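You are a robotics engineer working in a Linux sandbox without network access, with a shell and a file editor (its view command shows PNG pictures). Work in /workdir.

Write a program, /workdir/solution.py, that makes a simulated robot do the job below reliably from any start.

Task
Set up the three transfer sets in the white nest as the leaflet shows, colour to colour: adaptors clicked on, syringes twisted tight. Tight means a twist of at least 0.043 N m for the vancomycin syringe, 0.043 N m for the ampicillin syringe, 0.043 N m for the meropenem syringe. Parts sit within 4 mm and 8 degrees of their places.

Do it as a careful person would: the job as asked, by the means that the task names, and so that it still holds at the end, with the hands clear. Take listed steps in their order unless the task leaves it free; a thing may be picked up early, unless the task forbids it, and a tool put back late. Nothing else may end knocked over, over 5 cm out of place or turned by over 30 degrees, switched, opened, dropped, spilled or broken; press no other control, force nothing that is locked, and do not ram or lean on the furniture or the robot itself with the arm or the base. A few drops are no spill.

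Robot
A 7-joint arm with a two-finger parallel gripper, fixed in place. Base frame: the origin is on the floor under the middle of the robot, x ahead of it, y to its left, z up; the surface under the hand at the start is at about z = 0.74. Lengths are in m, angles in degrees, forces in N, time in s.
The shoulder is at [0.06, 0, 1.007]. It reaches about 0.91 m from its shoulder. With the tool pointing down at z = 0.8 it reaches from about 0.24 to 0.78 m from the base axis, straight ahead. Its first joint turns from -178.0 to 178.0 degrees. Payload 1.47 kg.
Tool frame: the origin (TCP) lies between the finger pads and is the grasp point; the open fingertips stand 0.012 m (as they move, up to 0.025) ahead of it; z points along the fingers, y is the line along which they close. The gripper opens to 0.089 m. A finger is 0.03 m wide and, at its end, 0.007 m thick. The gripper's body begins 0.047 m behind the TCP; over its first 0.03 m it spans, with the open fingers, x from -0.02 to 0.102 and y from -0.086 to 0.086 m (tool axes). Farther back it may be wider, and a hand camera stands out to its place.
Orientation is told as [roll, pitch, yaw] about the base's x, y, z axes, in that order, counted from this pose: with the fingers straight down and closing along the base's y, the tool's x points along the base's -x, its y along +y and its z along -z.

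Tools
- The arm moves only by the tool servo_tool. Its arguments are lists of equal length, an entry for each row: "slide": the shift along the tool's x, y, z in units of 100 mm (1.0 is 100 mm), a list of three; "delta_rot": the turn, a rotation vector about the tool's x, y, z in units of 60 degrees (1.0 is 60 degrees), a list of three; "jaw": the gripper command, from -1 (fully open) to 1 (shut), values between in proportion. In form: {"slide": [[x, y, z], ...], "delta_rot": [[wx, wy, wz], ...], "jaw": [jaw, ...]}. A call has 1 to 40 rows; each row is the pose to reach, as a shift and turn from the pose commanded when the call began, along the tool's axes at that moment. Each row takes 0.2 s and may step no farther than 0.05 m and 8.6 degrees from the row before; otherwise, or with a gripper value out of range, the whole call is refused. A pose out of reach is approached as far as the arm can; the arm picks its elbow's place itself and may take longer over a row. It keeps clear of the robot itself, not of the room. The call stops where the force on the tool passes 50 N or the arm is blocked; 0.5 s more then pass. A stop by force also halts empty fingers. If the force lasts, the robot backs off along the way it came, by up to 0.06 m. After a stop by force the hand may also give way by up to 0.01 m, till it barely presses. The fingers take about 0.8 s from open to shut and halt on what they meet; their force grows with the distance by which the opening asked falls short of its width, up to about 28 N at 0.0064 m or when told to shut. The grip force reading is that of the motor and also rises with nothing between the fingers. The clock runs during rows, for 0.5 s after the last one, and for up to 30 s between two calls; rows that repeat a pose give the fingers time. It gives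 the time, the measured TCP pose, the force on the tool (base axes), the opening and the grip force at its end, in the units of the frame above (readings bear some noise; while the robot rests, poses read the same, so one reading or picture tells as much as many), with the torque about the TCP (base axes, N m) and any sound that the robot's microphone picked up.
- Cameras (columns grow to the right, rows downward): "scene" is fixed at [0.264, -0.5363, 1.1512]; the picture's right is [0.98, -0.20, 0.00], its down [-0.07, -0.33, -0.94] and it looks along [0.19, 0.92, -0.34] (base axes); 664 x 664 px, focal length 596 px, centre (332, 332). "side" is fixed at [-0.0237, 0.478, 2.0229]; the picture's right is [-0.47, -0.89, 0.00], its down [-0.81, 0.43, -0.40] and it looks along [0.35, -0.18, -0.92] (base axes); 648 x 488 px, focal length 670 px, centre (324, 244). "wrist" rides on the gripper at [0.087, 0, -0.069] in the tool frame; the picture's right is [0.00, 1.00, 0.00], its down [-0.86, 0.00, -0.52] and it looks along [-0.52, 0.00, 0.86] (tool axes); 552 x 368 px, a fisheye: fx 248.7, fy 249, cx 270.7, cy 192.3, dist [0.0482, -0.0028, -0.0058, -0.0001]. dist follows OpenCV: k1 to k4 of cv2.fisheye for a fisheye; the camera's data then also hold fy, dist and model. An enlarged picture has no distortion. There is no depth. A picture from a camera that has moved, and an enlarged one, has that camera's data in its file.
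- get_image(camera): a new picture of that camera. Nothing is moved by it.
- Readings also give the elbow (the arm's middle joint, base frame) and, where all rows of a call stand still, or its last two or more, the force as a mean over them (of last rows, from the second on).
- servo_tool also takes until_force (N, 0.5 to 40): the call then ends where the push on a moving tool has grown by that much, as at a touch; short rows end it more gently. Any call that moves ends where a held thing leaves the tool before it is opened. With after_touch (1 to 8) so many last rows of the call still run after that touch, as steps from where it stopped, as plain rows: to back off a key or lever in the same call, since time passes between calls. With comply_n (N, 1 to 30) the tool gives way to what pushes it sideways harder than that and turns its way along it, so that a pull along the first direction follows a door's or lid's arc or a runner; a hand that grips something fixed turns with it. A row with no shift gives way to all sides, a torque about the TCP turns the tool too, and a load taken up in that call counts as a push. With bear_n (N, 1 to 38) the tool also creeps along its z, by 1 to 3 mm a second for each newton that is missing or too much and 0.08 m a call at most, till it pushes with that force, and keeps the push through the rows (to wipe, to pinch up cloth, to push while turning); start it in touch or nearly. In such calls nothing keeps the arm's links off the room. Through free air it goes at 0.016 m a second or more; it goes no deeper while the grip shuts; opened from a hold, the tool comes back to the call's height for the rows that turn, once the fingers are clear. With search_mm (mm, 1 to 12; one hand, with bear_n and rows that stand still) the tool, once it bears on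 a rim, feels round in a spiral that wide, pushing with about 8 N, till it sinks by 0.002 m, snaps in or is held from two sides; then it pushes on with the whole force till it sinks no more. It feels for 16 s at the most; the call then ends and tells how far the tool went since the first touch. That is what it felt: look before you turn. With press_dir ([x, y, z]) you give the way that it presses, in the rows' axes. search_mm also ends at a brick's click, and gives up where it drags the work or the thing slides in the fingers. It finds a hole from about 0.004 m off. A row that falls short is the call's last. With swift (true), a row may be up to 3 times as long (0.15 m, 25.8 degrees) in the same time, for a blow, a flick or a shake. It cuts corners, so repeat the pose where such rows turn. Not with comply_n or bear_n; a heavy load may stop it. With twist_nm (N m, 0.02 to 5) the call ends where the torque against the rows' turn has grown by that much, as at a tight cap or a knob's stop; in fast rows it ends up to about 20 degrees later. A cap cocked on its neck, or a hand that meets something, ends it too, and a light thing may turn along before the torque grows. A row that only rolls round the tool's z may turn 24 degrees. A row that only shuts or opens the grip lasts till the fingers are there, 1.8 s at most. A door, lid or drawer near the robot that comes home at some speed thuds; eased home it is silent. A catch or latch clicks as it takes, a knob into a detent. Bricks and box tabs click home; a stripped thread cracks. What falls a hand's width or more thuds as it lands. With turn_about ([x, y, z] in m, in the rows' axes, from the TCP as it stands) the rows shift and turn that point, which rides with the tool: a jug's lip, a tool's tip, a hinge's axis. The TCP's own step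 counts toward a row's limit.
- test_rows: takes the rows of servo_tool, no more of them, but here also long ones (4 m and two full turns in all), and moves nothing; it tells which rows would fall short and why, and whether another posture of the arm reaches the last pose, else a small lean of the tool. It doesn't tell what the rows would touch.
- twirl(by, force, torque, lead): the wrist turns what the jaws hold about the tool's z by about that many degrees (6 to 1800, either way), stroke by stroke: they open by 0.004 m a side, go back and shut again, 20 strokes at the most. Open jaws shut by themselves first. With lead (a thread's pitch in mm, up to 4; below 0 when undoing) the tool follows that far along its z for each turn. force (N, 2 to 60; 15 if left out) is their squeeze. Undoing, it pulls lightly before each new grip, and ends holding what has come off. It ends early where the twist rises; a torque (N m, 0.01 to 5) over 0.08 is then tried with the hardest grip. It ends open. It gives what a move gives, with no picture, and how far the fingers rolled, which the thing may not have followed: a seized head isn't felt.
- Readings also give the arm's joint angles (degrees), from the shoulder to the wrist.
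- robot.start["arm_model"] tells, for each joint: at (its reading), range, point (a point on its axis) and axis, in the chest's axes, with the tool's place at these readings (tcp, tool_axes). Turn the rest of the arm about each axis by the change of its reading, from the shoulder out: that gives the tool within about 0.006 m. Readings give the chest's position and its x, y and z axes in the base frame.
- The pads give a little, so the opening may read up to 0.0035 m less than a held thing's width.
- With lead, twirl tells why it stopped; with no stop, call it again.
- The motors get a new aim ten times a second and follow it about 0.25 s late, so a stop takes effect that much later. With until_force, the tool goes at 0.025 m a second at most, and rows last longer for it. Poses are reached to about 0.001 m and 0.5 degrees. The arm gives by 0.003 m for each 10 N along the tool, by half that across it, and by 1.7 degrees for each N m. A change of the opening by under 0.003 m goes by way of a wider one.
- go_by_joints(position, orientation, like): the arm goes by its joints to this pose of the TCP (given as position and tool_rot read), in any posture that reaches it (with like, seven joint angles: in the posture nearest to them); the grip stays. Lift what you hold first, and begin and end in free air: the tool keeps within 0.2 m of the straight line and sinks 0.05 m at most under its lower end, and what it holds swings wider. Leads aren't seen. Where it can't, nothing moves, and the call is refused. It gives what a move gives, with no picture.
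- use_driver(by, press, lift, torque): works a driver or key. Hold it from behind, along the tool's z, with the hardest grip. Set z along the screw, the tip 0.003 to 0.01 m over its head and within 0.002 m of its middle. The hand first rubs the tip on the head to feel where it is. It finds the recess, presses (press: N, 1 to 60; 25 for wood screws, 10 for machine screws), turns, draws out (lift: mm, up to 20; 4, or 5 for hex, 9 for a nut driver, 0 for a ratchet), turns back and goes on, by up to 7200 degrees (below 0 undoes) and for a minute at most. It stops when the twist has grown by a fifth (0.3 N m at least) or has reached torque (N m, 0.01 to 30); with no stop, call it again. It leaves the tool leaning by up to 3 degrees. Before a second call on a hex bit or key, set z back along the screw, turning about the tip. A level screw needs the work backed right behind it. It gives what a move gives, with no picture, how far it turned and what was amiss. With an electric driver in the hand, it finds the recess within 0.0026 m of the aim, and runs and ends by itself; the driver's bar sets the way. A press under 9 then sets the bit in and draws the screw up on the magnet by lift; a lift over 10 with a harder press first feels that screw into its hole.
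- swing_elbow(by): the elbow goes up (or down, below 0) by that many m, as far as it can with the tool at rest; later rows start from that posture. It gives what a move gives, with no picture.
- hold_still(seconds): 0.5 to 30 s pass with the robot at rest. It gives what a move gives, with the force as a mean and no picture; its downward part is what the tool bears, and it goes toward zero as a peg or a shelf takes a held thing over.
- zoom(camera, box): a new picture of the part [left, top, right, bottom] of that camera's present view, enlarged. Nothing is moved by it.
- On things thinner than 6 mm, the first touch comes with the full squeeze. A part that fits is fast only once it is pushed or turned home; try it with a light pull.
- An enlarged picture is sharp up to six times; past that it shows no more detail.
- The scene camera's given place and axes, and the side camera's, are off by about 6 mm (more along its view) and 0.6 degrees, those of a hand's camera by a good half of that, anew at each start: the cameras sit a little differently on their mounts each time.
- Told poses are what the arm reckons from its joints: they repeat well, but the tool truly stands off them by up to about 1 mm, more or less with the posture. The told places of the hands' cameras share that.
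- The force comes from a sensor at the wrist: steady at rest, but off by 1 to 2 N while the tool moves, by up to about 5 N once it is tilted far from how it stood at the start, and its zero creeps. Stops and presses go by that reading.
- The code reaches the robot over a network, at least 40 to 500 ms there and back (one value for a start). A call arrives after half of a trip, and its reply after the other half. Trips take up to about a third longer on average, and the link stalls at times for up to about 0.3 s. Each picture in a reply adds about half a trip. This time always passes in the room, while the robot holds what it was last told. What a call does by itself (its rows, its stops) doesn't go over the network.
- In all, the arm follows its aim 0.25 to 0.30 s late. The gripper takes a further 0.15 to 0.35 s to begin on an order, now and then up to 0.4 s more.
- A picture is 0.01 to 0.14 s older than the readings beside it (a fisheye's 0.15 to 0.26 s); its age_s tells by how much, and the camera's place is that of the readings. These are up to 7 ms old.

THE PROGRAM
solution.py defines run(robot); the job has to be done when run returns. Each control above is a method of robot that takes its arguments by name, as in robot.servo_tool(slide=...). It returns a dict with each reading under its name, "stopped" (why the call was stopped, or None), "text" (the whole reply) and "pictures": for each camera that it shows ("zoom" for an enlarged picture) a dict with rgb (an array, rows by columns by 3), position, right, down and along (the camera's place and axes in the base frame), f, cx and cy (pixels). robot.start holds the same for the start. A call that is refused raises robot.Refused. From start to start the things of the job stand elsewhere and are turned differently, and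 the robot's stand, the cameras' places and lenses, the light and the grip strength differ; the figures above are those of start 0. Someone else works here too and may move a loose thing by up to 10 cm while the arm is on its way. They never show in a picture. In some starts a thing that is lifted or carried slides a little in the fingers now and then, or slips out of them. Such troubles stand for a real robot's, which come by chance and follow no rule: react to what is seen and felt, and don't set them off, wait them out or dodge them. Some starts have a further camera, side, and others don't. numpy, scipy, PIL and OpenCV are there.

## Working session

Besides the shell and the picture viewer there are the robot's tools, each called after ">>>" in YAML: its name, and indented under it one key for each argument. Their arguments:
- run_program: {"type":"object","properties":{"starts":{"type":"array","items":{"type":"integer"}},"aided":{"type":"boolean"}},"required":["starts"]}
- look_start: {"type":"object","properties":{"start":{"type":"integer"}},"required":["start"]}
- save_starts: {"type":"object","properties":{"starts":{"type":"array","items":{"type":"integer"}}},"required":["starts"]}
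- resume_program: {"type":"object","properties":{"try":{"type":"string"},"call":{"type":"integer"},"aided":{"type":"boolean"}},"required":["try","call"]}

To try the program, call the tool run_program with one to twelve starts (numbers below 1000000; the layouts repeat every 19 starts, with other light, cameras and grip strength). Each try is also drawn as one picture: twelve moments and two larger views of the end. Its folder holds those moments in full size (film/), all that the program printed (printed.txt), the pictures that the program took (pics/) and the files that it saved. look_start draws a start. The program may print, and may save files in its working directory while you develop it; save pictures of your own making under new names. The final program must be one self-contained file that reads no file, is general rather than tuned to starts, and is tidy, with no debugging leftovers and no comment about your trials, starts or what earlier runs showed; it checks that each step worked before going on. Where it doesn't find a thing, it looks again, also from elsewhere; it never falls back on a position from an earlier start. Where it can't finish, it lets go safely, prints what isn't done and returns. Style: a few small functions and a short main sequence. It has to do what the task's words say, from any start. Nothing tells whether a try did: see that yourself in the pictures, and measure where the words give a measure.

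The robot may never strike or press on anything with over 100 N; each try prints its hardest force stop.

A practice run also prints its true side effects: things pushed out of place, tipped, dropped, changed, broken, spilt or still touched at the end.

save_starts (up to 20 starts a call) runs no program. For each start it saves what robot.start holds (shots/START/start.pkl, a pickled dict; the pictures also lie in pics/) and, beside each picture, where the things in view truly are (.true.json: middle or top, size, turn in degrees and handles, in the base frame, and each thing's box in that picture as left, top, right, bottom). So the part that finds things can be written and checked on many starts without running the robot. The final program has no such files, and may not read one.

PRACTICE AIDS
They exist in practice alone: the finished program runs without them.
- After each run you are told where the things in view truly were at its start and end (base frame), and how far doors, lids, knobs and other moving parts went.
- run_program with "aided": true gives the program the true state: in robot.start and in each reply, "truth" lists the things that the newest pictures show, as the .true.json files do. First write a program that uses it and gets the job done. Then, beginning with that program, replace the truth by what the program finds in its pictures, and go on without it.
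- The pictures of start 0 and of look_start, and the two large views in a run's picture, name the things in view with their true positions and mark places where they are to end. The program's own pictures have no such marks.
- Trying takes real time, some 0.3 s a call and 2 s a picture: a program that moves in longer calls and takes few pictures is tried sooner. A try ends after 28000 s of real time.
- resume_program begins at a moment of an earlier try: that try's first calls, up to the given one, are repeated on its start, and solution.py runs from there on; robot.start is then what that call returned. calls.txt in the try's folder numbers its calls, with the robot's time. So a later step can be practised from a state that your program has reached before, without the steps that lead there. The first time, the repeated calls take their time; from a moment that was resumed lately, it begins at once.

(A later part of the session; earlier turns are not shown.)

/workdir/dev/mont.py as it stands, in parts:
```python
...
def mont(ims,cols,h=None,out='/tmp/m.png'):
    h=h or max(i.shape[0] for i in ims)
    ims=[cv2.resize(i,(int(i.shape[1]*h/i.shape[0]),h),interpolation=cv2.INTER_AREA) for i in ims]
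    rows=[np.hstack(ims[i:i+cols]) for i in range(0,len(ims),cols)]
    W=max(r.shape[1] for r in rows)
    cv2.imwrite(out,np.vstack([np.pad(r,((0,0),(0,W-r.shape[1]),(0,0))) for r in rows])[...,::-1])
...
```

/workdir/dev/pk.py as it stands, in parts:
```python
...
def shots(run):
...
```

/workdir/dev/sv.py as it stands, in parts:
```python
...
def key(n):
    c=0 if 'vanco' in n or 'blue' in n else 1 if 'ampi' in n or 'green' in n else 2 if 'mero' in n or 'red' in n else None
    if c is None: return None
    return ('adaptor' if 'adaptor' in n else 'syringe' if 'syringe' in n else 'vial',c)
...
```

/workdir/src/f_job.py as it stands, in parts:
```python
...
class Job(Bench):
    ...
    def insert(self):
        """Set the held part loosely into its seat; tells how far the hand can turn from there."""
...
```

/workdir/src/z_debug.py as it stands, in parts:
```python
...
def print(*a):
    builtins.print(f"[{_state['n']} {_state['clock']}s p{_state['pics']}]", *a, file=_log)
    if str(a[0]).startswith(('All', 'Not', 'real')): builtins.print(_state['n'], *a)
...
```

```bash
cd /workdir; cat src/f_job.py src/z_debug.py
```

```text
# ---------------------------------------------------------------- the job

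PARTS = list(itertools.product(KINDS, range(3)))
TIGHT = 0.06


def name(key):
    return f"{COLOURS[key[1]]} {key[0]}"


class Job(Bench):
    """Looking, taking and fitting."""

    def __init__(self, robot):
        super().__init__(Arm(robot))
        self.robot, self.white, self.mount = robot, None, np.zeros(6)
        self.key = self.held = self.width = None
        self.doubts = collections.defaultdict(list)

    def picture(self):
        self.arm.note(self.robot.hold_still(seconds=0.5))
        return self.robot.get_image(camera="wrist")["pictures"]["wrist"], self.arm.tool, self.arm.opening

    def close_up(self, points):
        """An enlarged wrist view that takes in these points."""
        self.arm.note(self.robot.hold_still(seconds=0.5))
        at = self.wide.project(apply(self.wide.tool @ np.linalg.inv(self.arm.tool), points))
        size = self.wide.rgb.shape[1::-1]
        box = np.concatenate([np.clip(at.min(0) - 14, 0, np.subtract(size, 40)), np.clip(at.max(0) + 14, 40, size)])
        picture = self.robot.zoom(camera="wrist", box=box.astype(int).tolist())["pictures"]["zoom"]
        return View(picture, self.white, self.mount, self.arm.tool, self.arm.opening)

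    def view_of(self, key, where):
        return self.close_up(apply(where, part_points(key[0])))

    def overview(self, bearings):
        """Wide wrist views from three arcs over the table."""
        self.arm.grip(0)
        shots = []
        for radius, slant, angles in ((0.43, 50, bearings), (0.5, 20, bearings[::-1]), (0.36, 8, bearings)):
            for angle in angles:
                self.travel(pose(SHOULDER + radius * heading(angle) + 1.06 * UP, z=angle, x=180, y=slant))
                shots.append(self.picture())
        if self.white is None:
            self.white = table_colour([shot[0] for shot in shots])
        views = [View(picture, self.white, self.mount, tool, opening).without_cloths() for picture, tool, opening in shots]
        self.wide = views[0]
        return views

    def work_bearings(self):
        """Directions from the shoulder that span the work, as the fixed camera shows it."""
        picture = self.robot.get_image(camera="scene")["pictures"]["scene"]
        views = [View(picture, table_colour([picture]), np.zeros(6))]
        found = [self.fixtures[kind] if kind in self.fixtures else find_fixture(kind, views) for kind in ("nest", "board")]
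        if any(where is None for where in found):
            return bearing(self.arm.tool[:3, 3] - SHOULDER) + np.linspace(-60, 60, 6)
        nest, board = (bearing(where[:3, 3] - SHOULDER) for where in found)
        side = np.sign(board - nest)
        return np.linspace(nest - 5 * side, board + 25 * side, 4)

    def measure_nest(self, rough):
        """Measure the nest from three sides; the first time, that also shows how the camera sits on the hand."""
        self.fixtures["nest"], views = rough, []
        self.arm.grip(FULL_OPENING)
        for tool in self.vantages(rough[:3, 3] + 0.031 * UP, 3, 0.16):
            self.travel(tool)
            views.append(self.close_up(apply(rough, grid([-105, 0, 105], [-40, 32], [31]) * MM)))
        first = not self.mount.any()
        nest, share = fit("nest", rough, views, (8, 8, 0, 0, 0, 3), mount=self.mount if first else None)
        print("   nest share", share)  # DEBUG
        if share < (0.75 if first else 0.4):
            self.mount *= not first
            raise Trouble("the nest is not where it seemed to be")
        self.fixtures["nest"] = nest

    def survey(self, attempt):
        """Find the fixtures and every part that is not in the nest."""
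        bearings = self.work_bearings() + (0, 9, -9, 18, -18)[attempt % 5]
        if abs(bearings[-1] - self.arm.joints[0]) < abs(bearings[0] - self.arm.joints[0]):
            bearings = bearings[::-1]
        views = self.overview(bearings)
        before = self.fixtures.get("nest")
        fitted = {key: where for key, where in self.parts.items() if self.in_nest(key)}
        found = {kind: find_fixture(kind, views) for kind in ("board", "leaflet", "nest")}
        self.fixtures |= {kind: where for kind, where in found.items() if where is not None}
        if len(self.fixtures) < 3:
            raise Trouble("the nest, the board or the leaflet was not found")
        if not fitted:
            self.parts = self.loose_parts(views, {})
            self.measure_nest(self.fixtures["nest"])
        elif np.abs(apply(before, HOLES * MM) - apply(self.fixtures["nest"], HOLES * MM)).max() < 0.008:
            self.fixtures["nest"] = before
        else:
            self.measure_nest(self.fixtures["nest"])
            fitted = {key: self.fixtures["nest"] @ np.linalg.inv(before) @ where for key, where in fitted.items()}
        self.parts = fitted | self.loose_parts(views, fitted)

    def loose_parts(self, views, fitted):
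        def free(points):
            gaps = [fixture_distance(kind, self.fixtures[kind], points) for kind in ("nest", "leaflet")]
            return np.minimum.reduce(gaps + [part_distance(key[0], w, points) for key, w in fitted.items()]) > 0.006

        return find_parts([key for key in PARTS if key not in fitted], views, free, self.fixtures["nest"], self.doubts)

    def lost(self, key):
        """Forget a part that is not where it was thought to be."""
        self.doubts[key].append(anchor(key[0], self.parts.pop(key)))
        return Trouble(f"the {name(key)} is not where it was thought to be")

    def inspect(self, key):
        """Look at a part from two sides and measure it."""
        kind, where = key[0], self.parts[key]
        self.arm.grip(0.06)
        views = []
        for tool in self.vantages(anchor(kind, where), 2, 0.11, [(k, key[1]) for k in KINDS]):
            self.travel(tool)
            views.append(self.view_of(key, where))
        where = measure_part(*key, where, views)
        if not borne_out(*key, where, views):
            raise self.lost(key)
        self.parts[key] = where
        return views

    def choose_grasp(self, key, nudges=1):
        """The best way to take a part, and what it costs to seat it so: infinite if it has to be put down first."""
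        for nudge in [(0, 0), *RANDOM.uniform(-7, 7, (nudges - 1, 2))]:
            grasps = self.grasps(key, nudge)
            if grasps:
                totals = [grasp.cost + self.placing(key, grasp.held, grasp.width)[0] for grasp in grasps[:8]]
                return grasps[np.argmin(totals)], min(totals)
        return None, np.inf

    def take(self, key, grasp, views):
        """Take a part and lift it, after a last look from just above."""
        arm, kind, where = self.arm, key[0], self.parts[key]
        arm.grip(grasp.width + SPARE)
        self.travel(grasp.tool @ HOVER)
        views = views + [self.view_of(key, where)]
        now = fit(kind, where, views, (2, 2, 2, 4, 4, 4 * (kind == "syringe")), flange=kind == "syringe")[0]
        if not borne_out(*key, now, views[-1:]):
            raise self.lost(key)
        self.parts[key] = now
        self.close_on(key, now @ np.linalg.inv(where) @ grasp.tool, grasp.width)
        del self.parts[key]
        arm.move(shifted(arm.tool, 0.05 * UP))

    def close_on(self, key, tool, width):
        arm = self.arm
        arm.move(tool @ pose(-0.035 * UP))
        arm.move(tool, 0.005, until_force=5)
        if np.linalg.norm(arm.tool[:3, 3] - tool[:3, 3]) < 0.003:
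            arm.grip(0)
            if abs(arm.opening - width) < 0.004:
                self.key, self.width, self.held = key, width, centred(np.linalg.inv(arm.tool) @ self.parts[key])
                return
            arm.grip(width + SPARE)
        arm.move(arm.tool @ HOVER)
        raise Trouble(f"the fingers did not get hold of the {name(key)}")

    def let_go(self):
        """Open the fingers and draw the hand back along them."""
        arm = self.arm
        self.parts[self.key] = arm.tool @ self.held
        self.key = None
        arm.grip(self.width + SPARE)
        arm.move(arm.tool @ HOVER)

    def holding(self):
        if self.arm.opening < 0.003:
            self.key = None
        return self.key is not None

    def check_hold(self):
        """See that the part is still in the fingers, and how it sits there now."""
        arm, key = self.arm, self.key
        if not self.holding():
            raise Trouble(f"the {name(key)} slipped out")
        where = arm.tool @ self.held
        views = [self.view_of(key, where)]
        about = pose(arm.tool[:3, 3], z=bearing(arm.tool[:3, 1]))
        fits = [fit(key[0], shifted(where, -slide * MM * UP), views, (0.2, 0.3, 2, 0.7, 0.3, 0), about, key[0] == "syringe")
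                for slide in range(0, 22, 3)]
        where, share = max(fits, key=lambda pair: pair[1])
        print("   in hand", share, (np.linalg.inv(self.held) @ np.linalg.inv(arm.tool) @ where)[:3, 3].round(4), arm.opening)  # DEBUG
        if share > 0.3:
            self.held = np.linalg.inv(arm.tool) @ where

    def carry(self, where, height):
        """Bring the held part to this height over a pose, and check the hold there."""
        self.travel(shifted(where, height * UP) @ np.linalg.inv(self.held), apply(self.held, part_points(self.key[0])))
        self.check_hold()

    def lower(self, where, free_height):
        """Bring the held part down toward a pose until it touches; tells how far above it that is."""
        arm = self.arm
        arm.settle(shifted(where, free_height * UP) @ np.linalg.inv(self.held))
        self.free_force = arm.force
        arm.move(shifted(arm.tool, -(free_height + 0.007) * UP), 0.003, until_force=3)
        return self.above(where)

    def above(self, where):
        return (self.arm.tool @ self.held)[2, 3] - where[2, 3]

    def park(self):
        """Put the held part down at a free place."""
        where = self.parking(self.key, self.held, self.width)
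        self.carry(where, 0.06)
        self.lower(where, 0.015)
        self.let_go()

    def insert(self):
        """Set the held part loosely into its seat; tells how far the hand can turn from there."""
        arm, key, kind = self.arm, self.key, self.key[0]
        cost, where, arc = self.placing(key, self.held, self.width)
        if not np.isfinite(cost):
            raise Trouble(f"the place of the {name(key)} can't be reached")
        where[2, 3] = TABLE + LOOSE[kind] * MM
        rim = (ON_RIM[kind] - LOOSE[kind]) * MM
        self.carry(where, rim + 0.03)
        for _ in range(2):
            if abs(arm.opening - self.width) > 0.003:
                break
            if self.lower(where, rim + 0.008) > 0.0025:
                self.check_hold()
            print("   touch gap", self.above(where))  # DEBUG
            if self.above(where) > 0.0025:
                arm.press([arm.tool] * 3, 8, search_mm=4)
                arm.unload(self.free_force)
                print("   search gap", self.above(where))  # DEBUG
            if -0.005 < self.above(where) < 0.0028:
                return arc
            arm.move(shifted(arm.tool, 0.03 * UP))
            self.check_hold()
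        self.done.discard((BELOW.get(kind), key[1]))
        raise Trouble(f"the {name(key)} did not go into its place")

    def click(self):
        """Press the held adaptor onto its vial, and leave it upright."""
        arm, before = self.arm, self.arm.tool
        heard = arm.press([arm.tool] * 12, 22).get("heard")
        print("   click", heard, self.above(self.seat(self.key, SEATED["adaptor"])), arm.tool[:3, 3] - before[:3, 3])  # DEBUG
        arm.unload(self.free_force)
        print("   unloaded", arm.tool[:3, 3] - before[:3, 3], arm.force)  # DEBUG
        arm.move(shifted(arm.tool, (before - arm.tool)[:3, 3] * [1, 1, 0]))

    def flange_turn(self, where):
        """How far a syringe has to turn clockwise for its flange to lie along the nest, as in the leaflet."""
        return (bearing(where[:3, 0]) - bearing(self.fixtures["nest"][:3, 0]) + 4) % 180 - 4

    def stroke(self, arc, force):
        """Turn the held syringe clockwise while pressing it down; tells the twist at the end."""
        arm = self.arm
        foot, before = (arm.tool @ self.held)[:3, 3], arm.moment[2]
        left = self.flange_turn(arm.tool @ self.held)
        angle = min(arc + 4, left + 180 * (left < 4))
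        turns = [0] * 4 + list(np.linspace(0, angle, int(angle / 8) + 2))
        arm.press([pose(foot, z=-turn) @ pose(-foot) @ arm.tool for turn in turns], force)
        twist = arm.moment[2] - before - np.cross((arm.tool @ self.held)[:3, 3] - arm.tool[:3, 3], arm.force - self.free_force)[2]
        print("   stroke", round(angle), force, "twist", round(twist, 3), round(arm.moment[2] - before, 3), arm.force, arm.reply["stopped"], (arm.tool @ self.held)[:3, 3])  # DEBUG
        arm.unload(self.free_force)
        return twist

    def twist_grasp(self, key):
        """The hold on a seated syringe that gives the longest stroke: (tool pose, width, angle)."""
        where = self.parts[key] = pose(self.hole(key[1]) + SEATED["syringe"] * MM * UP, z=bearing(self.parts[key][:3, 0]))
        places, best = spun(where, -ROLLS), (-np.inf, None)
        for slant in (0, 10, 20, 30):
            tools = places @ hold(87, 10, slant)
            costs = self.cost(tools, 0.05, [(kind, key[1]) for kind in KINDS], tools @ HOVER)
            for i in range(0, len(ROLLS), 6):
                arc = free_arc(costs, i)
                value = min(arc, 90) + arc / 8 - slant - 10 * (i % 12 > 0) if arc > 0 else -np.inf
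                best = max(best, (value, (tools[i], 0.036 if i % 12 else 0.021, arc)), key=lambda pair: pair[0])
        if best[1] is None:
            raise Trouble(f"the {name(key)} can't be reached for twisting")
        return best[1]

    def tighten(self, key):
        """Twist a seated syringe, stroke by stroke, until it is tight and its flange lies along the nest."""
        arm, tight = self.arm, False
        for _ in range(16):
            tool, width, arc = self.twist_grasp(key)
            arm.grip(width + SPARE)
            self.travel(tool @ HOVER)
            self.free_force = arm.force
            self.close_on(key, tool, width)
            tight |= self.stroke(arc, 15) > TIGHT
            self.let_go()
            if tight and self.flange_turn(self.parts[key]) < 4:
                return
        raise Trouble(f"the {name(key)} does not get tight")

    def confirm(self, key):
        """Look at a part that was just let go, measure it there and tell whether it is home."""
        kind, home = key[0], self.seat(key, SEATED[key[0]]) @ pose(z=bearing(self.parts[key][:3, 0]))
        views = [self.view_of(key, home)]
        freedom = (0.7, 0.7, 3, 4, 4, 0) if kind == "adaptor" else (0.7, 0.7, 3, 0.7, 0.7, 3 * (kind == "syringe"))
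        fits = [fit(kind, shifted(home, rise * MM * UP), views, freedom, flange=kind == "syringe") for rise in (0, 3, 6)]
        self.parts[key] = max(fits, key=lambda pair: pair[1])[0]
        print("   confirm", key, ((self.parts[key] - home)[:3, 3] / MM).round(1), lean(self.parts[key]))  # DEBUG
        return borne_out(*key, self.parts[key], views) and self.is_home(key)

    def make_room(self, key, point):
        """Move the loose part nearest to a point that the hand can't get at."""
        gaps = {other: np.linalg.norm(where[:2, 3] - point[:2]) for other, where in self.parts.items()
                if other != key and not self.in_nest(other)}
        for other in sorted(gaps, key=gaps.get):
            if gaps[other] < 0.15 and self.grasps(other):
                views = self.inspect(other)
                for grasp in self.grasps(other):
                    self.take(other, grasp, views)
                    return self.park()
        raise Trouble(f"the {name(key)} can't be reached")

    def bring(self, key, views):
        """Take a part and seat it, or prepare the way for that; tells whether it was seated."""
        grasp, cost = self.choose_grasp(key, 12)
        print("   grasp", key, cost, grasp and (180 - lean(grasp.held), grasp.width))  # DEBUG
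        if grasp is None:
            return self.make_room(key, self.parts[key][:3, 3])
        if not np.isfinite(cost) and self.seat_blocked(key):
            return self.make_room(key, self.hole(key[1]))
        self.take(key, grasp, views)
        if not np.isfinite(cost):
            return self.park()
        arc = self.insert()
        if key[0] == "adaptor":
            self.click()
        if key[0] == "syringe":
            self.stroke(arc, 6)
        self.let_go()
        return self.confirm(key)

    def fit_part(self, key):
        """Take a part, seat it and make it fast."""
        views = self.inspect(key)
        if not self.is_home(key) and not self.bring(key, views):
            return
        if key[0] == "syringe":
            self.tighten(key)
            if not self.confirm(key):
                return
        self.done.add(key)

    def next_part(self):
        """The next part of the leaflet's present step: one for a far hole first, else the easiest."""
        def rank(key):
            grasp, cost = self.choose_grasp(key)
            far = np.linalg.norm((self.hole(key[1]) - SHOULDER)[:2]) - 0.67
            return not self.in_nest(key), grasp is None, min(cost, 5) - 200 * max(far, 0)

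        kind = next(key[0] for key in PARTS if key not in self.done)
        keys = [key for key in PARTS if key[0] == kind and key not in self.done]
        seen = [key for key in keys if key in self.parts]
        if not seen:
            self.parts[keys[0]] = self.seat(keys[0], LOOSE[kind])
        return min(seen, key=rank) if seen else keys[0]


def run(robot):
    job = Job(robot)
    job.arm.move(shifted(job.arm.tool, max(1.07 - job.arm.tool[2, 3], 0) * UP))
    for attempt in range(4):
        try:
            if job.holding():
                job.park()
            job.survey(attempt)
            for _ in range(16):
                if len(job.done) < len(PARTS):
                    job.fit_part(job.next_part())
            if len(job.done) == len(PARTS):
                break
        except (Trouble, robot.Refused) as trouble:
            print(f"Looking again: {trouble}.")
    job.travel(pose(SHOULDER + 0.42 * heading(job.arm.joints[0]) + 1.07 * UP, z=job.arm.joints[0], x=180))
    left = [name(key) for key in PARTS if key not in job.done]
    print("Not done: " + ", ".join(left) if left else "All three sets are fitted and tight.")

# ---- development wrapper (not part of the final program)
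import builtins, pickle, time, traceback
_log = open('log.txt', 'w', buffering=1)
_state = {'truth': {}, 'n': 0, 'clock': 0, 'job': None, 'pics': 0}
np.set_printoptions(precision=4, suppress=True, linewidth=200)
def print(*a):
    builtins.print(f"[{_state['n']} {_state['clock']}s p{_state['pics']}]", *a, file=_log)
    if str(a[0]).startswith(('All', 'Not', 'real')): builtins.print(_state['n'], *a)
class _Proxy:
    def __init__(s, r): s._r = r; s.start = r.start; s.Refused = r.Refused
    def __getattr__(s, n):
        def call(**k):
            rep = getattr(s._r, n)(**k); _state['n'] += 1; _state['clock'] = rep.get('clock', _state['clock'])
            for t in rep.get('truth') or []: _state['truth'][t['name']] = dict(t, n=_state['n'])
            if (rep.get('stopped') and not (k.get('until_force') == 3 and 'as much as' in rep['stopped'])) or rep.get('heard') or 'out of reach' in rep['text']: print('     *', n, str(rep.get('stopped'))[:110], rep.get('heard'), rep.get('force'), 'REACH' * ('out of reach' in rep['text']))
            if n in ('get_image', 'zoom'):
                pic = dict(list(rep['pictures'].values())[0]); pic['rgb'] = cv2.imencode('.png', pic['rgb'])[1]; j = _state['job']
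                stack = [f.name for f in traceback.extract_stack()]
                with open('shots.pk', 'ab') as f: pickle.dump(dict(pic=pic, tool=j.arm.tool, w=j.arm.opening, truth=rep.get('truth'), n=_state['n'], stack=stack[-6:-1], white=j.white, mount=j.mount.copy(), parts=dict(j.parts), fixtures=dict(j.fixtures), key=j.key, held=j.held, cur=_state.get('cur')), f)
                _state['pics'] += 1
            return rep
        return call
def _true(key):
    n = {'vial': 'open %s vial', 'syringe': '%s syringe'}.get(key[0]); n = n % ('vancomycin', 'ampicillin', 'meropenem')[key[1]] if n else COLOURS[key[1]] + ' vial adaptor'
    return _state['truth'].get(n)
def _err(key, W):
    t = _true(key)
    if t is None or W is None: return ''
    d = (W[:3, 3] + W[:3, 2] * PROFILE[key[0]][-1][0] / 2000 - t['centre']) * 1000
    return f"{key[0][0]}{key[1]} err {d.round(1)} lean {lean(W):.1f}/{t['tilt']}" + (f" yaw {(bearing(W[:3, 0]) - t['yaw'] + 90) % 180 - 90:.0f}" if key[0] == 'syringe' else '') + (f" (old {t['n']})" if t['n'] < _state['n'] - 25 else '')
def _wrap(name, after):
    f = getattr(Job, name)
    def g(self, *a, **k):
        if name == 'view_of': _state['cur'] = a
        r = f(self, *a, **k); after(self, *a); return r
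    setattr(Job, name, g)
_wrap('view_of', lambda s, *a: None)
_wrap('survey', lambda s, *a: print('  SURVEY mount', s.mount, 'nest', s.fixtures['nest'][:2, 3], round(bearing(s.fixtures['nest'][:3, 0]), 2), _state['truth'].get('vial nest', {}).get('centre'), _state['truth'].get('vial nest', {}).get('yaw'), '\n   ' + '\n   '.join(_err(k, w) for k, w in s.parts.items())))
_wrap('inspect', lambda s, k: print('  INSPECT', _err(k, s.parts[k])))
_wrap('take', lambda s, k, *a: print('  TAKEN', _err(k, s.arm.tool @ s.held), 'w', s.arm.opening, 'held', s.held[:3, 3], round(lean(s.held), 1)))
_wrap('check_hold', lambda s: print('  HOLD', _err(s.key, s.arm.tool @ s.held), 'q', s.arm.joints))
_wrap('confirm', lambda s, k: print('  CONFIRM', _err(k, s.parts[k])))
_init = Job.__init__
def _i(self, r): _state['job'] = self; _init(self, r)
Job.__init__ = _i
_run = run
def run(robot):
    t0 = time.time()
    try: _run(_Proxy(robot))
    finally: print(f'real {time.time() - t0:.0f} cpu {time.process_time():.0f}')
```

```bash
cd /workdir; ls runs | tr '\n' ' '; echo; cat dev/lib.py dev/pk.py dev/sv.py dev/t3.py dev/lg.sh dev/mont.py; df -h . | tail -1; nproc; free -g
```

```text
002_start0 004_start0 005_start0 006_start0 007_start0 008_start2 009_start2 010_start2 011_start2 012_start2 013_start2 014_start2 015_start29 015_start36 015_start7 016_start0 016_start1 016_start2 016_start3 016_start4 016_start5 016_start6 016_start7 016_start8 016_start9 017_start10 017_start11 017_start12 017_start13 017_start14 017_start15 017_start16 017_start17 017_start18 018_start2 018_start5 019_start19 019_start20 019_start22 019_start23 019_start24 019_start25 019_start26 019_start27 019_start28 019_start29 020_start0 
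import glob,re,time
src=''.join(open(f).read() for f in sorted(glob.glob('/workdir/src/[a-y]_*.py')))
exec(compile(src,'src','exec'))
def toolpose(sh):
    M=np.eye(4); M[:3,:3]=sh['R']; M[:3,3]=sh['p']; return M
import pickle, cv2, glob, numpy as np
def shots(run):
    out=[]
    with open(glob.glob(f'/workdir/runs/{run}/shots.pk')[0],'rb') as f:
        while True:
            try: s=pickle.load(f)
            except EOFError: break
            s['pic']['rgb']=cv2.imdecode(s['pic']['rgb'],1); out.append(s)
    return out
import sys; sys.path.insert(0,'/workdir/dev')
from pk import *
from lib import *
from mont import mont
def key(n):
    c=0 if 'vanco' in n or 'blue' in n else 1 if 'ampi' in n or 'green' in n else 2 if 'mero' in n or 'red' in n else None
    if c is None: return None
    return ('adaptor' if 'adaptor' in n else 'syringe' if 'syringe' in n else 'vial',c)
def survey(run,k=0):
    S=shots(run); idx=[i for i,s in enumerate(S) if 'overview' in s['stack']]
    groups=[]
    for i in idx:
        if groups and groups[-1][-1]==i-1: groups[-1].append(i)
        else: groups.append([i])
    g=groups[k]; nxt=[s for s in S[g[-1]+1:] if 'measure_nest' not in s['stack']]
    ref=nxt[0] if nxt else S[-1]
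    T={}
    for s in S[g[0]-1:g[-1]+1]:
        for t in s['truth'] or []: T[key(t['name']) or t['name']]=t
    views=[View(S[i]['pic'],ref['white'],ref['mount'],S[i]['tool'],S[i]['w']) for i in g]
    return views,T,ref,[S[i] for i in g]
def crops(views,p,half=0.06,size=130):
    out=[];m=[]
    for v in views:
        c=v.project(np.array([p],float))[0]; r=half*v.camera['f']/np.linalg.norm(v.eye-p)
        M=np.array([[2*r/size,0,c[0]-r],[0,2*r/size,c[1]-r]])
        f=lambda im:cv2.warpAffine(im,M,(size,size),flags=cv2.INTER_LINEAR|cv2.WARP_INVERSE_MAP)
        out.append(f(np.clip(v.rgb*150,0,255).astype(np.uint8))); m.append(f(np.ascontiguousarray(v.maps[...,[2,1,0]])))
    return out,m
def view(s): return View(s['pic'],s['white'],s['mount'],s['tool'],s['w'])
def draw(v,kind,W,flange=False,col=(255,255,0),im=None):
    im=np.clip(v.rgb*150,0,255).astype(np.uint8) if im is None else im
    local,_=outline(kind,apply(np.linalg.inv(W),v.eye[None])[0],flange)
    for p in v.project(apply(W,local)): cv2.circle(im,tuple(int(round(x)) for x in p),1,col,-1)
    return im
import sys; sys.path.insert(0,'/workdir/dev')
from sv import *
import lib; lib.print=lambda *a:None
scores={}
def pr(*a):
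    if len(a)==4: scores[a[0],a[1]]=a[2]
lib.print=pr
def test(run,k=0):
    V,T,ref,_=survey(run,k); V=[v.without_cloths() for v in V]; F=ref['fixtures']; scores.clear()
    free=lambda p: np.minimum.reduce([fixture_distance(k,F[k],p) for k in ('nest','leaflet')])>0.006
    t0=time.time(); P=find_parts(PARTS,V,free,F['nest'],collections.defaultdict(list)); out=[]
    for key_ in PARTS:
        if key_ not in P: out.append(f'{key_[0][0]}{key_[1]} MISS {scores.get(key_)}'); continue
        if key_ not in T: out.append('?'); continue
        W=P[key_]; e=np.linalg.norm(W[:3,3]+W[:3,2]*PROFILE[key_[0]][-1][0]/2000-T[key_]['centre'])*1000
        out.append(f"{key_[0][0]}{key_[1]} {scores[key_]:.2f} {e:.0f}"+(f"/{lean(W):.0f}:{T[key_]['tilt']}" if abs(lean(W)-T[key_]['tilt'])>12 else '')+'!'*int(e>8))
    print(run,' | '.join(out),f'{time.time()-t0:.0f}s',flush=True)
if __name__=='__main__':
    for r in sys.argv[1:]: test(r)
# usage: lg.sh run [from] [to]
awk -v a=${2:-0} -v b=${3:-99999} '{ if (substr($1,1,1)=="[") n=substr($1,2)+0; if (n>=a && n<=b) print }' /workdir/runs/$1/log.txt | grep -vE '\] (nest|board|leaflet|vial|adaptor|syringe) [0-9-]|^   [vas][0-2] err|^ *$' | sed -E 's/ [0-9.]+s p([0-9]+)\] +/ p\1 /; s/np.float64//g; s/([0-9]\.[0-9]{4})[0-9]+/\1/g; s/\.([0-9]{2})[0-9]{2}\b( |$)/.\1&/;  s/ +/ /g; s/\[ /[/g; s/ \]/]/g' | sed -E 's/\.[0-9]{2}(\.[0-9]{4})/\1/' | cut -c2-190
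import sys,pickle,cv2,numpy as np
def mont(ims,cols,h=None,out='/tmp/m.png'):
    h=h or max(i.shape[0] for i in ims)
    ims=[cv2.resize(i,(int(i.shape[1]*h/i.shape[0]),h),interpolation=cv2.INTER_AREA) for i in ims]
    rows=[np.hstack(ims[i:i+cols]) for i in range(0,len(ims),cols)]
    W=max(r.shape[1] for r in rows)
    cv2.imwrite(out,np.vstack([np.pad(r,((0,0),(0,W-r.shape[1]),(0,0))) for r in rows])[...,::-1])
if __name__=='__main__':
    S=pickle.load(open(sys.argv[1]+'/shots.pkl','rb'))
    if len(sys.argv)==2:
        for i,s in enumerate(S): print(i,s['cam'],s['tag'],s['pic']['rgb'].shape,s['pic']['f'],s['p'],s['w'])
    else: mont([S[int(i)]['pic']['rgb'] for i in sys.argv[2].split(',')],int(sys.argv[3]),int(sys.argv[4]) if len(sys.argv)>4 else None)
/dev/vda        252G  3.0G   79G   4% /
2
               total        used        free      shared  buff/cache   available
Mem:               3           0           3           0           0           3
Swap:              0           0           0
```

View /workdir/start0/pics/000_scene.png

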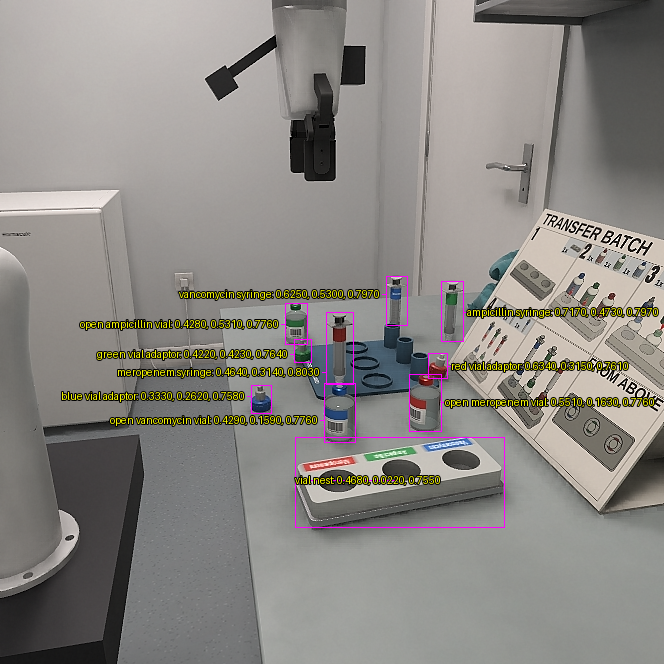

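```bash
cd /workdir; sh dev/lg.sh 019_start28 | grep -vE 'HOLD|in hand|borne|unloaded|touch gap' | cut -c1-150 | head -120
```

```text
50 p16 nest share 0.9658
50 p16 SURVEY mount [0.0032 0.0046 0.0039 0.0053 -0.0005 0.005] nest [0.7144 0.0169] -141.17 [0.715, 0.017, 0.755] -141.0 
57 p18 INSPECT v0 err [-0.3 0.4 0.3] lean 0.5/0
57 p18 grasp ('vial', 0) 0.3546 ((14.9999), 0.042)
65 p19 TAKEN v0 err [0.3 -0.5 -0.9] lean 0.5/0 w 0.0416 held [-0.0107 0. 0.055] 165.2
79 p21 confirm ('vial', 0) [0.5 -0. 0.1] 0.6826
79 p21 CONFIRM v0 err [-0.5 0.4 0.6] lean 0.7/0
86 p23 INSPECT v1 err [-0.6 0.4 0.2] lean 0.4/0
86 p23 grasp ('vial', 1) 0.0026 ((0.0), 0.042)
94 p24 TAKEN v1 err [-0.5 0.1 0.] lean 0.7/0 w 0.0416 held [-0.0004 0. 0.056] 179.9
104 p26 confirm ('vial', 1) [0.4 0.5 -0.1] 0.4018
104 p26 CONFIRM v1 err [-0.2 -0.1 0.4] lean 0.4/0
111 p28 INSPECT v2 err [0.4 0.2 0.3] lean 0.1/0
111 p28 grasp ('vial', 2) 0.5733 ((0.0), 0.042)
119 p29 TAKEN v2 err [0. 0.2 0.3] lean 0.4/0 w 0.042 held [-0.0002 0. 0.056] 179.8
122 p29 Looking again: there is no clear way for the arm.
169 p43 SURVEY mount [0.0032 0.0046 0.0039 0.0053 -0.0005 0.005] nest [0.7144 0.0169] -141.17 [0.715, 0.017, 0.755] -141.0 
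176 p45 INSPECT v2 err [-0.3 0.4 0.3] lean 0.5/0
176 p45 grasp ('vial', 2) 0.0183 ((0.0), 0.042)
184 p46 TAKEN v2 err [-0.1 -0.3 -0.5] lean 0.3/0 w 0.0412 held [-0. 0. 0.0562] 180.0
195 p48 confirm ('vial', 2) [-0.1 -0.2 0.] 0.1738
195 p48 CONFIRM v2 err [-0.3 -0.1 0.5] lean 0.2/0
204 p50 INSPECT a0 err [0. 0.1 -0.6] lean 0.7/0
204 p50 grasp ('adaptor', 0) 0.4377 ((10.0000), 0.015)
212 p51 TAKEN a0 err [-0.2 -0.1 -0.4] lean 0.1/0 w 0.0148 held [-0.0037 0. 0.0451] 170.4
221 p52 * servo_tool None snap [-2.7, -1.3, 22.5] 
221 p52 click snap -0.0026 [0.0008 -0.0002 -0.0078]
231 p53 confirm ('adaptor', 0) [-0.8 -0.6 2.4] 1.4872
231 p53 CONFIRM a0 err [0.6 0. 2.9] lean 1.5/1
238 p55 INSPECT a2 err [-0. 0.3 -0.3] lean 0.5/0
238 p55 grasp ('adaptor', 2) 0.0114 ((0.0), 0.015)
246 p56 TAKEN a2 err [-0.6 -0.8 -0.6] lean 0.1/0 w 0.0148 held [0.0001 0. 0.0426] 179.7
256 p57 * servo_tool None snap [-4.3, 0.0, 23.7] 
256 p57 click snap -0.0017 [0.0008 -0.0001 -0.007]
266 p58 confirm ('adaptor', 2) [-0.6 0.6 0.4] 2.1455
266 p58 CONFIRM a2 err [-0.2 0.4 0.9] lean 2.1/1
274 p60 INSPECT a1 err [-0.4 0.3 -0.3] lean 0.5/0
274 p60 grasp ('adaptor', 1) 0.0025 ((0.0), 0.015)
282 p61 TAKEN a1 err [-0.1 -0.8 -1.] lean 0.8/0 w 0.0148 held [0.0002 0. 0.0427] 179.7
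292 p62 * servo_tool None snap [-6.0, -1.2, 23.1] 
292 p62 click snap -0.0019 [0. 0. -0.0072]
302 p63 confirm ('adaptor', 1) [-0.7 -0.8 2.] 2.5763
302 p63 CONFIRM a1 err [1.1 0.3 2.5] lean 2.6/1
309 p65 INSPECT s0 err [-0.3 0.2 -0.8] lean 0.2/0 yaw 1
309 p65 grasp ('syringe', 0) 0.1445 ((19.9999), 0.021)
313 p66 Looking again: the blue syringe is not where it was thought to be.
351 p79 SURVEY mount [0.0032 0.0046 0.0039 0.0053 -0.0005 0.005] nest [0.7144 0.0169] -141.17 [0.715, 0.017, 0.755] -141.0 
358 p81 INSPECT s0 err [-0.1 0.3 -1.3] lean 0.1/0 yaw 1
358 p81 grasp ('syringe', 0) 0.1445 ((19.9999), 0.021)
362 p82 Looking again: the blue syringe is not where it was thought to be.
400 p95 SURVEY mount [0.0032 0.0046 0.0039 0.0053 -0.0005 0.005] nest [0.7144 0.0169] -141.17 [0.715, 0.017, 0.755] -141.0 
407 p97 INSPECT s2 err [-0.5 0.6 -0.9] lean 0.0/0 yaw -0
407 p97 grasp ('syringe', 2) -0.7596 ((0.0), 0.021)
415 p98 TAKEN s2 err [-0. 0.1 -1.4] lean 0.1/0 yaw 0 w 0.0209 held [-0.0002 0. 0.0972] 180.0
422 p99 stroke 171 6 twist 0.02 0.02 [0.1 0.1 6.3] None [0.6627 -0.0348 0.8428]
428 p100 confirm ('syringe', 2) [-1.2 0.4 2.5] 1.0215
428 p100 CONFIRM s2 err [-0.6 -0.6 0.5] lean 1.0/0 yaw 1
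434 p100 stroke 180 15 twist 0.01 0.01 [-1.4 0.3 14.7] None [0.6606 -0.0349 0.8414]
445 p100 stroke 180 15 twist 0.02 0.02 [-1.3 0.7 15.2] None [0.6613 -0.0351 0.8418]
457 p100 stroke 180 15 twist 0.08 0.08 [0.1 -0.4 14.5] None [0.6614 -0.0343 0.8427]
465 p101 confirm ('syringe', 2) [-1.4 0.5 0.4] 1.0913
465 p101 CONFIRM s2 err [-0.8 0.2 0.4] lean 1.1/0 yaw 1
473 p103 INSPECT s1 err [-0.2 0.4 -0.7] lean 0.2/0 yaw 1
473 p103 grasp ('syringe', 1) -0.7856 ((0.0), 0.021)
481 p104 TAKEN s1 err [-0.6 0.6 -1.1] lean 0.4/0 yaw 0 w 0.0209 held [0.0002 0. 0.0967] 179.9
490 p105 stroke 171 6 twist 0.011 0.01 [0. -0.8 5.] None [0.721 0.0129 0.844]
496 p106 confirm ('syringe', 1) [-1.6 1.1 2.8] 0.8028
496 p106 CONFIRM s1 err [-0.4 0.4 0.7] lean 0.8/1 yaw 0
502 p106 stroke 180 15 twist 0.017 0.02 [-1.3 -0.1 15.2] None [0.7194 0.0117 0.8415]
515 p106 stroke 180 15 twist 0.099 0.1 [-0.5 0. 16.1] None [0.7202 0.0124 0.8416]
521 p107 confirm ('syringe', 1) [-1.5 0.7 0.7] 1.1813
521 p107 CONFIRM s1 err [-0.4 0.3 0.7] lean 1.2/0 yaw 1
530 p109 Looking again: the blue syringe is not where it was thought to be.
532 p109 Not done: blue syringe
532 p109 real 1149 cpu 55
```

```bash
cd /workdir; sh dev/lg.sh 019_start23 | grep -E 'Looking|grasp|CONFIRM|SURVEY|\*' | cut -c1-150 | head -90
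```

```text
50 p16 SURVEY mount [-0.0015 0.0022 -0.0044 -0.0017 0.0012 0.0006] nest [0.6342 0.0467] 122.92 [0.634, 0.047, 0.755] 122.0 
58 p18 grasp ('vial', 2) 0.0177 ((0.0), 0.042)
80 p22 CONFIRM v2 err [2.3 0.6 3.1] lean 1.7/0
87 p24 grasp ('vial', 0) 0.0136 ((0.0), 0.042)
106 p27 * servo_tool stopped in row 3: it sank and bears again, or is held from two sides; the commanded pose is now the measured o None [1.3, -1.0, 1
110 p28 CONFIRM v0 err [0.4 -0.6 1.7] lean 0.4/0
117 p30 grasp ('vial', 1) 0.1003 ((0.0), 0.042)
137 p33 * servo_tool stopped in row 3: it sank and bears again, or is held from two sides; the commanded pose is now the measured o None [0.7, -0.4, 0
141 p34 CONFIRM v1 err [1.5 -0. 1.6] lean 1.2/0
149 p36 grasp ('adaptor', 0) 0.0152 ((0.0), 0.015)
168 p38 * servo_tool None snap [-2.8, -1.1, 22.9] 
178 p39 CONFIRM a0 err [0.4 -0.2 -0.5] lean 2.3/1
186 p41 grasp ('adaptor', 1) 0.0228 ((0.0), 0.015)
195 p42 Looking again: the fingers did not get hold of the green adaptor.
233 p55 SURVEY mount [-0.0015 0.0022 -0.0044 -0.0017 0.0012 0.0006] nest [0.6342 0.0467] 122.92 [0.631, 0.045, 0.755] 124.0 
240 p57 grasp ('adaptor', 1) 0.2406 ((0.0), 0.015)
256 p59 * servo_tool None snap [-2.1, -0.8, 23.1] 
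266 p60 CONFIRM a1 err [0.8 -0.8 -1.2] lean 3.1/2
274 p62 grasp ('adaptor', 2) 0.0523 ((0.0), 0.015)
290 p64 * servo_tool None snap [-1.7, -0.4, 22.3] 
300 p65 CONFIRM a2 err [0.8 -0.3 1.3] lean 1.7/1
307 p67 grasp ('syringe', 0) -0.8196 ((0.0), 0.021)
330 p70 CONFIRM s0 err [1.3 -1.1 1.] lean 0.7/1 yaw -0
366 p71 CONFIRM s0 err [1.4 -1.1 0.7] lean 0.6/1 yaw 1
373 p73 grasp ('syringe', 2) -0.9073 ((0.0), 0.021)
395 p76 CONFIRM s2 err [1. -1. 0.] lean 0.7/1 yaw 0
417 p77 CONFIRM s2 err [1.3 -0.3 0.4] lean 1.3/1 yaw 1
425 p79 grasp ('syringe', 1) -0.8017 ((0.0), 0.021)
445 p82 CONFIRM s1 err [1.1 -0.9 -0.4] lean 0.7/1 yaw 0
469 p83 CONFIRM s1 err [1.3 0.3 -0.7] lean 2.1/3 yaw 1
501 p86 CONFIRM s1 err [0.5 -0.4 -0.1] lean 1.5/2 yaw 1
533 p89 CONFIRM s1 err [1. 0.1 0.4] lean 1.9/3 yaw 1
566 p92 CONFIRM s1 err [1.4 -0.1 0.4] lean 2.1/3 yaw 1
598 p95 CONFIRM s1 err [1.1 -0.5 -0.1] lean 1.8/2 yaw 1
631 p98 CONFIRM s1 err [1.8 0.3 0.7] lean 1.7/2 yaw 0
663 p101 CONFIRM s1 err [1.6 0.4 0.9] lean 1.6/2 yaw 1
695 p104 CONFIRM s1 err [1.4 0.2 0.4] lean 1.4/2 yaw -0
727 p107 CONFIRM s1 err [1.2 -0.8 0.5] lean 2.0/2 yaw 1
759 p110 CONFIRM s1 err [0.8 -0.7 -0.1] lean 1.7/2 yaw 0
791 p113 CONFIRM s1 err [0.9 0.4 0.1] lean 1.6/2 yaw 1
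823 p116 CONFIRM s1 err [0.8 0.1 -0.] lean 1.6/2 yaw 0
861 p129 SURVEY mount [-0.0015 0.0022 -0.0044 -0.0017 0.0012 0.0006] nest [0.6342 0.0467] 122.92 [0.631, 0.045, 0.755] 124.0 
894 p132 CONFIRM s1 err [1. 0.1 0.3] lean 2.0/3 yaw 0
926 p135 CONFIRM s1 err [1.4 0.1 1.] lean 1.7/2 yaw 1
958 p138 CONFIRM s1 err [1.1 -0.8 0.3] lean 2.1/3 yaw 1
990 p141 CONFIRM s1 err [1. -0.1 0.4] lean 1.3/2 yaw 1
1022 p144 CONFIRM s1 err [0.7 -0.2 0.9] lean 1.7/2 yaw 1
1055 p147 CONFIRM s1 err [1.4 -0.4 0.2] lean 1.8/2 yaw 1
1087 p150 CONFIRM s1 err [1.3 -0.2 0.5] lean 1.9/2 yaw 0
1119 p153 CONFIRM s1 err [0.8 -0.3 -0.] lean 1.7/2 yaw 0
1151 p156 CONFIRM s1 err [1.1 0.2 0.8] lean 2.0/2 yaw 1
```

```bash
cd /workdir; export OMP_NUM_THREADS=1 OPENBLAS_NUM_THREADS=1; cat > dev/t6.py <<'E'
import sys; sys.path.insert(0,'/workdir/dev')
from sv import *
S=shots('019_start28')
ims=[]
for i in [16,17,18,19,20,48,49,50,51,52,63,64,65,95,96,97,98,99]:
    s=S[i]; print(i,s['stack'][-3:],s['cur'][0],s['pic']['rgb'].shape,round(s['pic']['f']))
    im=s['pic']['rgb']; h,w=im.shape[:2]; m=max(h,w); im=np.pad(im,((0,m-h),(0,m-w),(0,0))); ims.append(im)
mont(ims,6,250)
print(S[64]['truth'])
E
python3 dev/t6.py
```

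```text
16 ['g', 'view_of', 'close_up'] ('vial', 0) (552, 552, 3) 1585
17 ['g', 'view_of', 'close_up'] ('vial', 0) (552, 552, 3) 1497
18 ['g', 'view_of', 'close_up'] ('vial', 0) (552, 552, 3) 1463
19 ['g', 'view_of', 'close_up'] ('vial', 0) (552, 552, 3) 816
20 ['g', 'view_of', 'close_up'] ('vial', 0) (552, 552, 3) 1463
48 ['g', 'view_of', 'close_up'] ('adaptor', 0) (552, 552, 3) 1957
49 ['g', 'view_of', 'close_up'] ('adaptor', 0) (552, 552, 3) 1957
50 ['g', 'view_of', 'close_up'] ('adaptor', 0) (552, 552, 3) 2052
51 ['g', 'view_of', 'close_up'] ('adaptor', 0) (552, 552, 3) 1374
52 ['g', 'view_of', 'close_up'] ('adaptor', 0) (552, 552, 3) 2052
63 ['g', 'view_of', 'close_up'] ('syringe', 0) (552, 552, 3) 1534
64 ['g', 'view_of', 'close_up'] ('syringe', 0) (552, 552, 3) 1501
65 ['g', 'view_of', 'close_up'] ('syringe', 0) (552, 552, 3) 1886
95 ['g', 'view_of', 'close_up'] ('syringe', 2) (552, 552, 3) 1513
96 ['g', 'view_of', 'close_up'] ('syringe', 2) (552, 552, 3) 1552
97 ['g', 'view_of', 'close_up'] ('syringe', 2) (552, 552, 3) 1332
98 ['g', 'view_of', 'close_up'] ('syringe', 2) (552, 552, 3) 771
99 ['g', 'view_of', 'close_up'] ('syringe', 2) (552, 552, 3) 1307
[{'name': 'vial nest', 'centre': [0.715, 0.017, 0.755], 'size': [0.23, 0.084, 0.031], 'yaw': -141.0, 'tilt': 0, 'foot_top_z': [0.74, 0.771]}, {'name': 'open vancomycin vial', 'centre': [0.777, 0.059, 0.787], 'size': [0.042, 0.042, 0.073], 'yaw': 75.0, 'tilt': 0, 'foot_top_z': [0.751, 0.824]}, {'name': 'open ampicillin vial', 'centre': [0.718, 0.012, 0.787], 'size': [0.042, 0.042, 0.073], 'yaw': 38.0, 'tilt': 0, 'foot_top_z': [0.751, 0.824]}, {'name': 'open meropenem vial', 'centre': [0.66, -0.035, 0.787], 'size': [0.042, 0.042, 0.073], 'yaw': -79.0, 'tilt': 0, 'foot_top_z': [0.751, 0.824]}, {'name': 'blue vial adaptor',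 'centre': [0.777, 0.059, 0.832], 'size': [0.029, 0.029, 0.037], 'yaw': -70.0, 'tilt': 1, 'foot_top_z': [0.814, 0.851]}, {'name': 'vancomycin syringe', 'centre': [0.664, 0.219, 0.797], 'size': [0.036, 0.021, 0.114], 'yaw': 113.0, 'tilt': 0, 'foot_top_z': [0.74, 0.854]}, {'name': 'green vial adaptor', 'centre': [0.718, 0.012, 0.832], 'size': [0.029, 0.029, 0.037], 'yaw': -159.0, 'tilt': 1, 'foot_top_z': [0.813, 0.851]}, {'name': 'ampicillin syringe', 'centre': [0.55, 0.386, 0.797], 'size': [0.036, 0.021, 0.114], 'yaw': 116.0, 'tilt': 0, 'foot_top_z': [0.74, 0.854]}, {'name': 'red vial adaptor', 'centre': [0.66, -0.035, 0.832], 'size': [0.029, 0.029, 0.037], 'yaw': 120.0, 'tilt': 1, 'foot_top_z': [0.814, 0.851]}, {'name': 'meropenem syringe', 'centre': [0.452, 0.187, 0.803], 'size': [0.036, 0.021, 0.114], 'yaw': -61.0, 'tilt': 0, 'foot_top_z': [0.746, 0.86]}, {'name': 'transfer set board', 'centre': [0.492, 0.244, 0.763], 'size': [0.215, 0.2, 0.046], 'yaw': -45.0, 'tilt': 0, 'foot_top_z': [0.74, 0.786]}, {'name': 'transfer batch leaflet', 'centre': [0.845, 0.243, 0.873], 'size': [0.42, 0.193, 0.265], 'yaw': -42.0, 'tilt': 0, 'foot_top_z': [0.74, 1.005]}]
```

View /tmp/m.png

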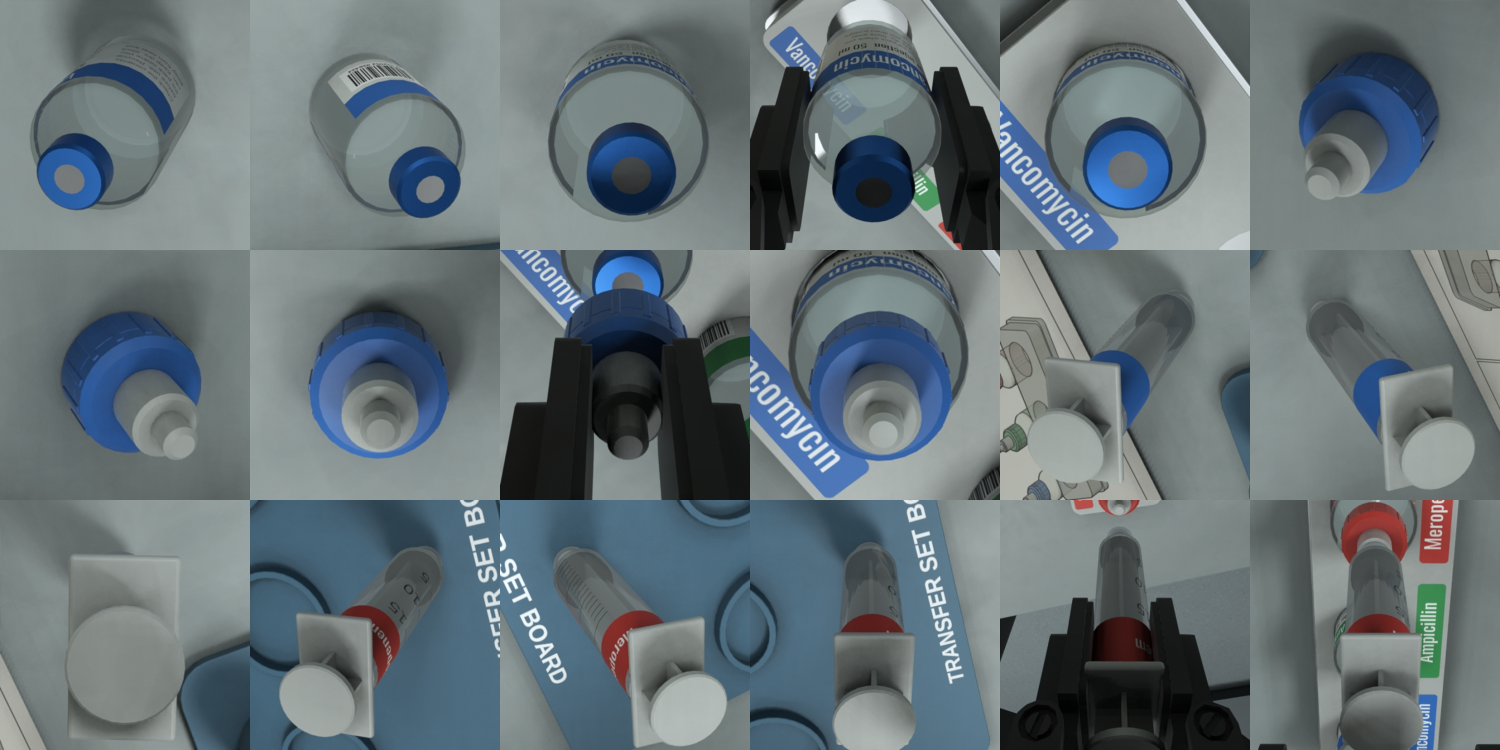

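```bash
cd /workdir; cp -r src dev/src_v2; export OMP_NUM_THREADS=1 OPENBLAS_NUM_THREADS=1; cat > dev/mkset.py <<'E'
import sys,os; sys.path.insert(0,'/workdir/dev')
from sv import *
out=[]
for run in sorted(os.listdir('/workdir/runs')):
    if run[:3] not in ('016','017','018','019') or not os.path.exists(f'/workdir/runs/{run}/shots.pk'): continue
    S=shots(run); T={}; c=collections.Counter()
    first=next(s for s in S if s['pic'].get('model')=='fisheye')
    for i,s in enumerate(S):
        for t in s['truth'] or []: T[key(t['name']) or t['name']]=dict(t,i=i)
        st=s['stack']; what=[w for w in ('measure_nest','inspect','take','check_hold','confirm') if w in st]
        if not what: continue
        s=dict(s); s['pic']=dict(s['pic'],rgb=cv2.imencode('.png',s['pic']['rgb'])[1]); s.pop('truth')
        s.update(run=run,i=i,what=what[-1],T=dict(T),first=({k:v for k,v in first['pic'].items() if k!='rgb'},first['tool']))
        c[what[-1]]+=1; out.append(s)
    print(run,dict(c),end='; ')
pickle.dump(out,open('/workdir/dev/set.pk','wb')); print(len(out))
E
python3 dev/mkset.py | cut -c1-3000; ls -la dev/set.pk
```

```text
018_start2 {'measure_nest': 3, 'inspect': 26, 'take': 9, 'check_hold': 9, 'confirm': 10}; 018_start5 {'measure_nest': 3, 'inspect': 4, 'take': 2, 'check_hold': 2, 'confirm': 2}; 019_start19 {'measure_nest': 6, 'inspect': 28, 'take': 11, 'check_hold': 12, 'confirm': 10}; 019_start20 {'measure_nest': 3, 'inspect': 28, 'take': 11, 'check_hold': 17, 'confirm': 8}; 019_start22 {'measure_nest': 3, 'inspect': 18, 'take': 9, 'check_hold': 9, 'confirm': 12}; 019_start23 {'measure_nest': 3, 'inspect': 60, 'take': 10, 'check_hold': 12, 'confirm': 32}; 019_start24 {'measure_nest': 3, 'inspect': 20, 'take': 10, 'check_hold': 9, 'confirm': 12}; 019_start25 {'measure_nest':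 3, 'inspect': 18, 'take': 9, 'check_hold': 10, 'confirm': 12}; 019_start26 {'measure_nest': 3, 'inspect': 18, 'take': 9, 'check_hold': 11, 'confirm': 10}; 019_start27 {'measure_nest': 9, 'inspect': 28, 'take': 13, 'check_hold': 11, 'confirm': 2}; 019_start28 {'measure_nest': 3, 'inspect': 24, 'take': 11, 'check_hold': 9, 'confirm': 10}; 019_start29 {'measure_nest': 3, 'inspect': 20, 'take': 9, 'check_hold': 9, 'confirm': 10}; 700
-rw-r--r-- 1 agent agent 273627423 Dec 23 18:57 dev/set.pk
```

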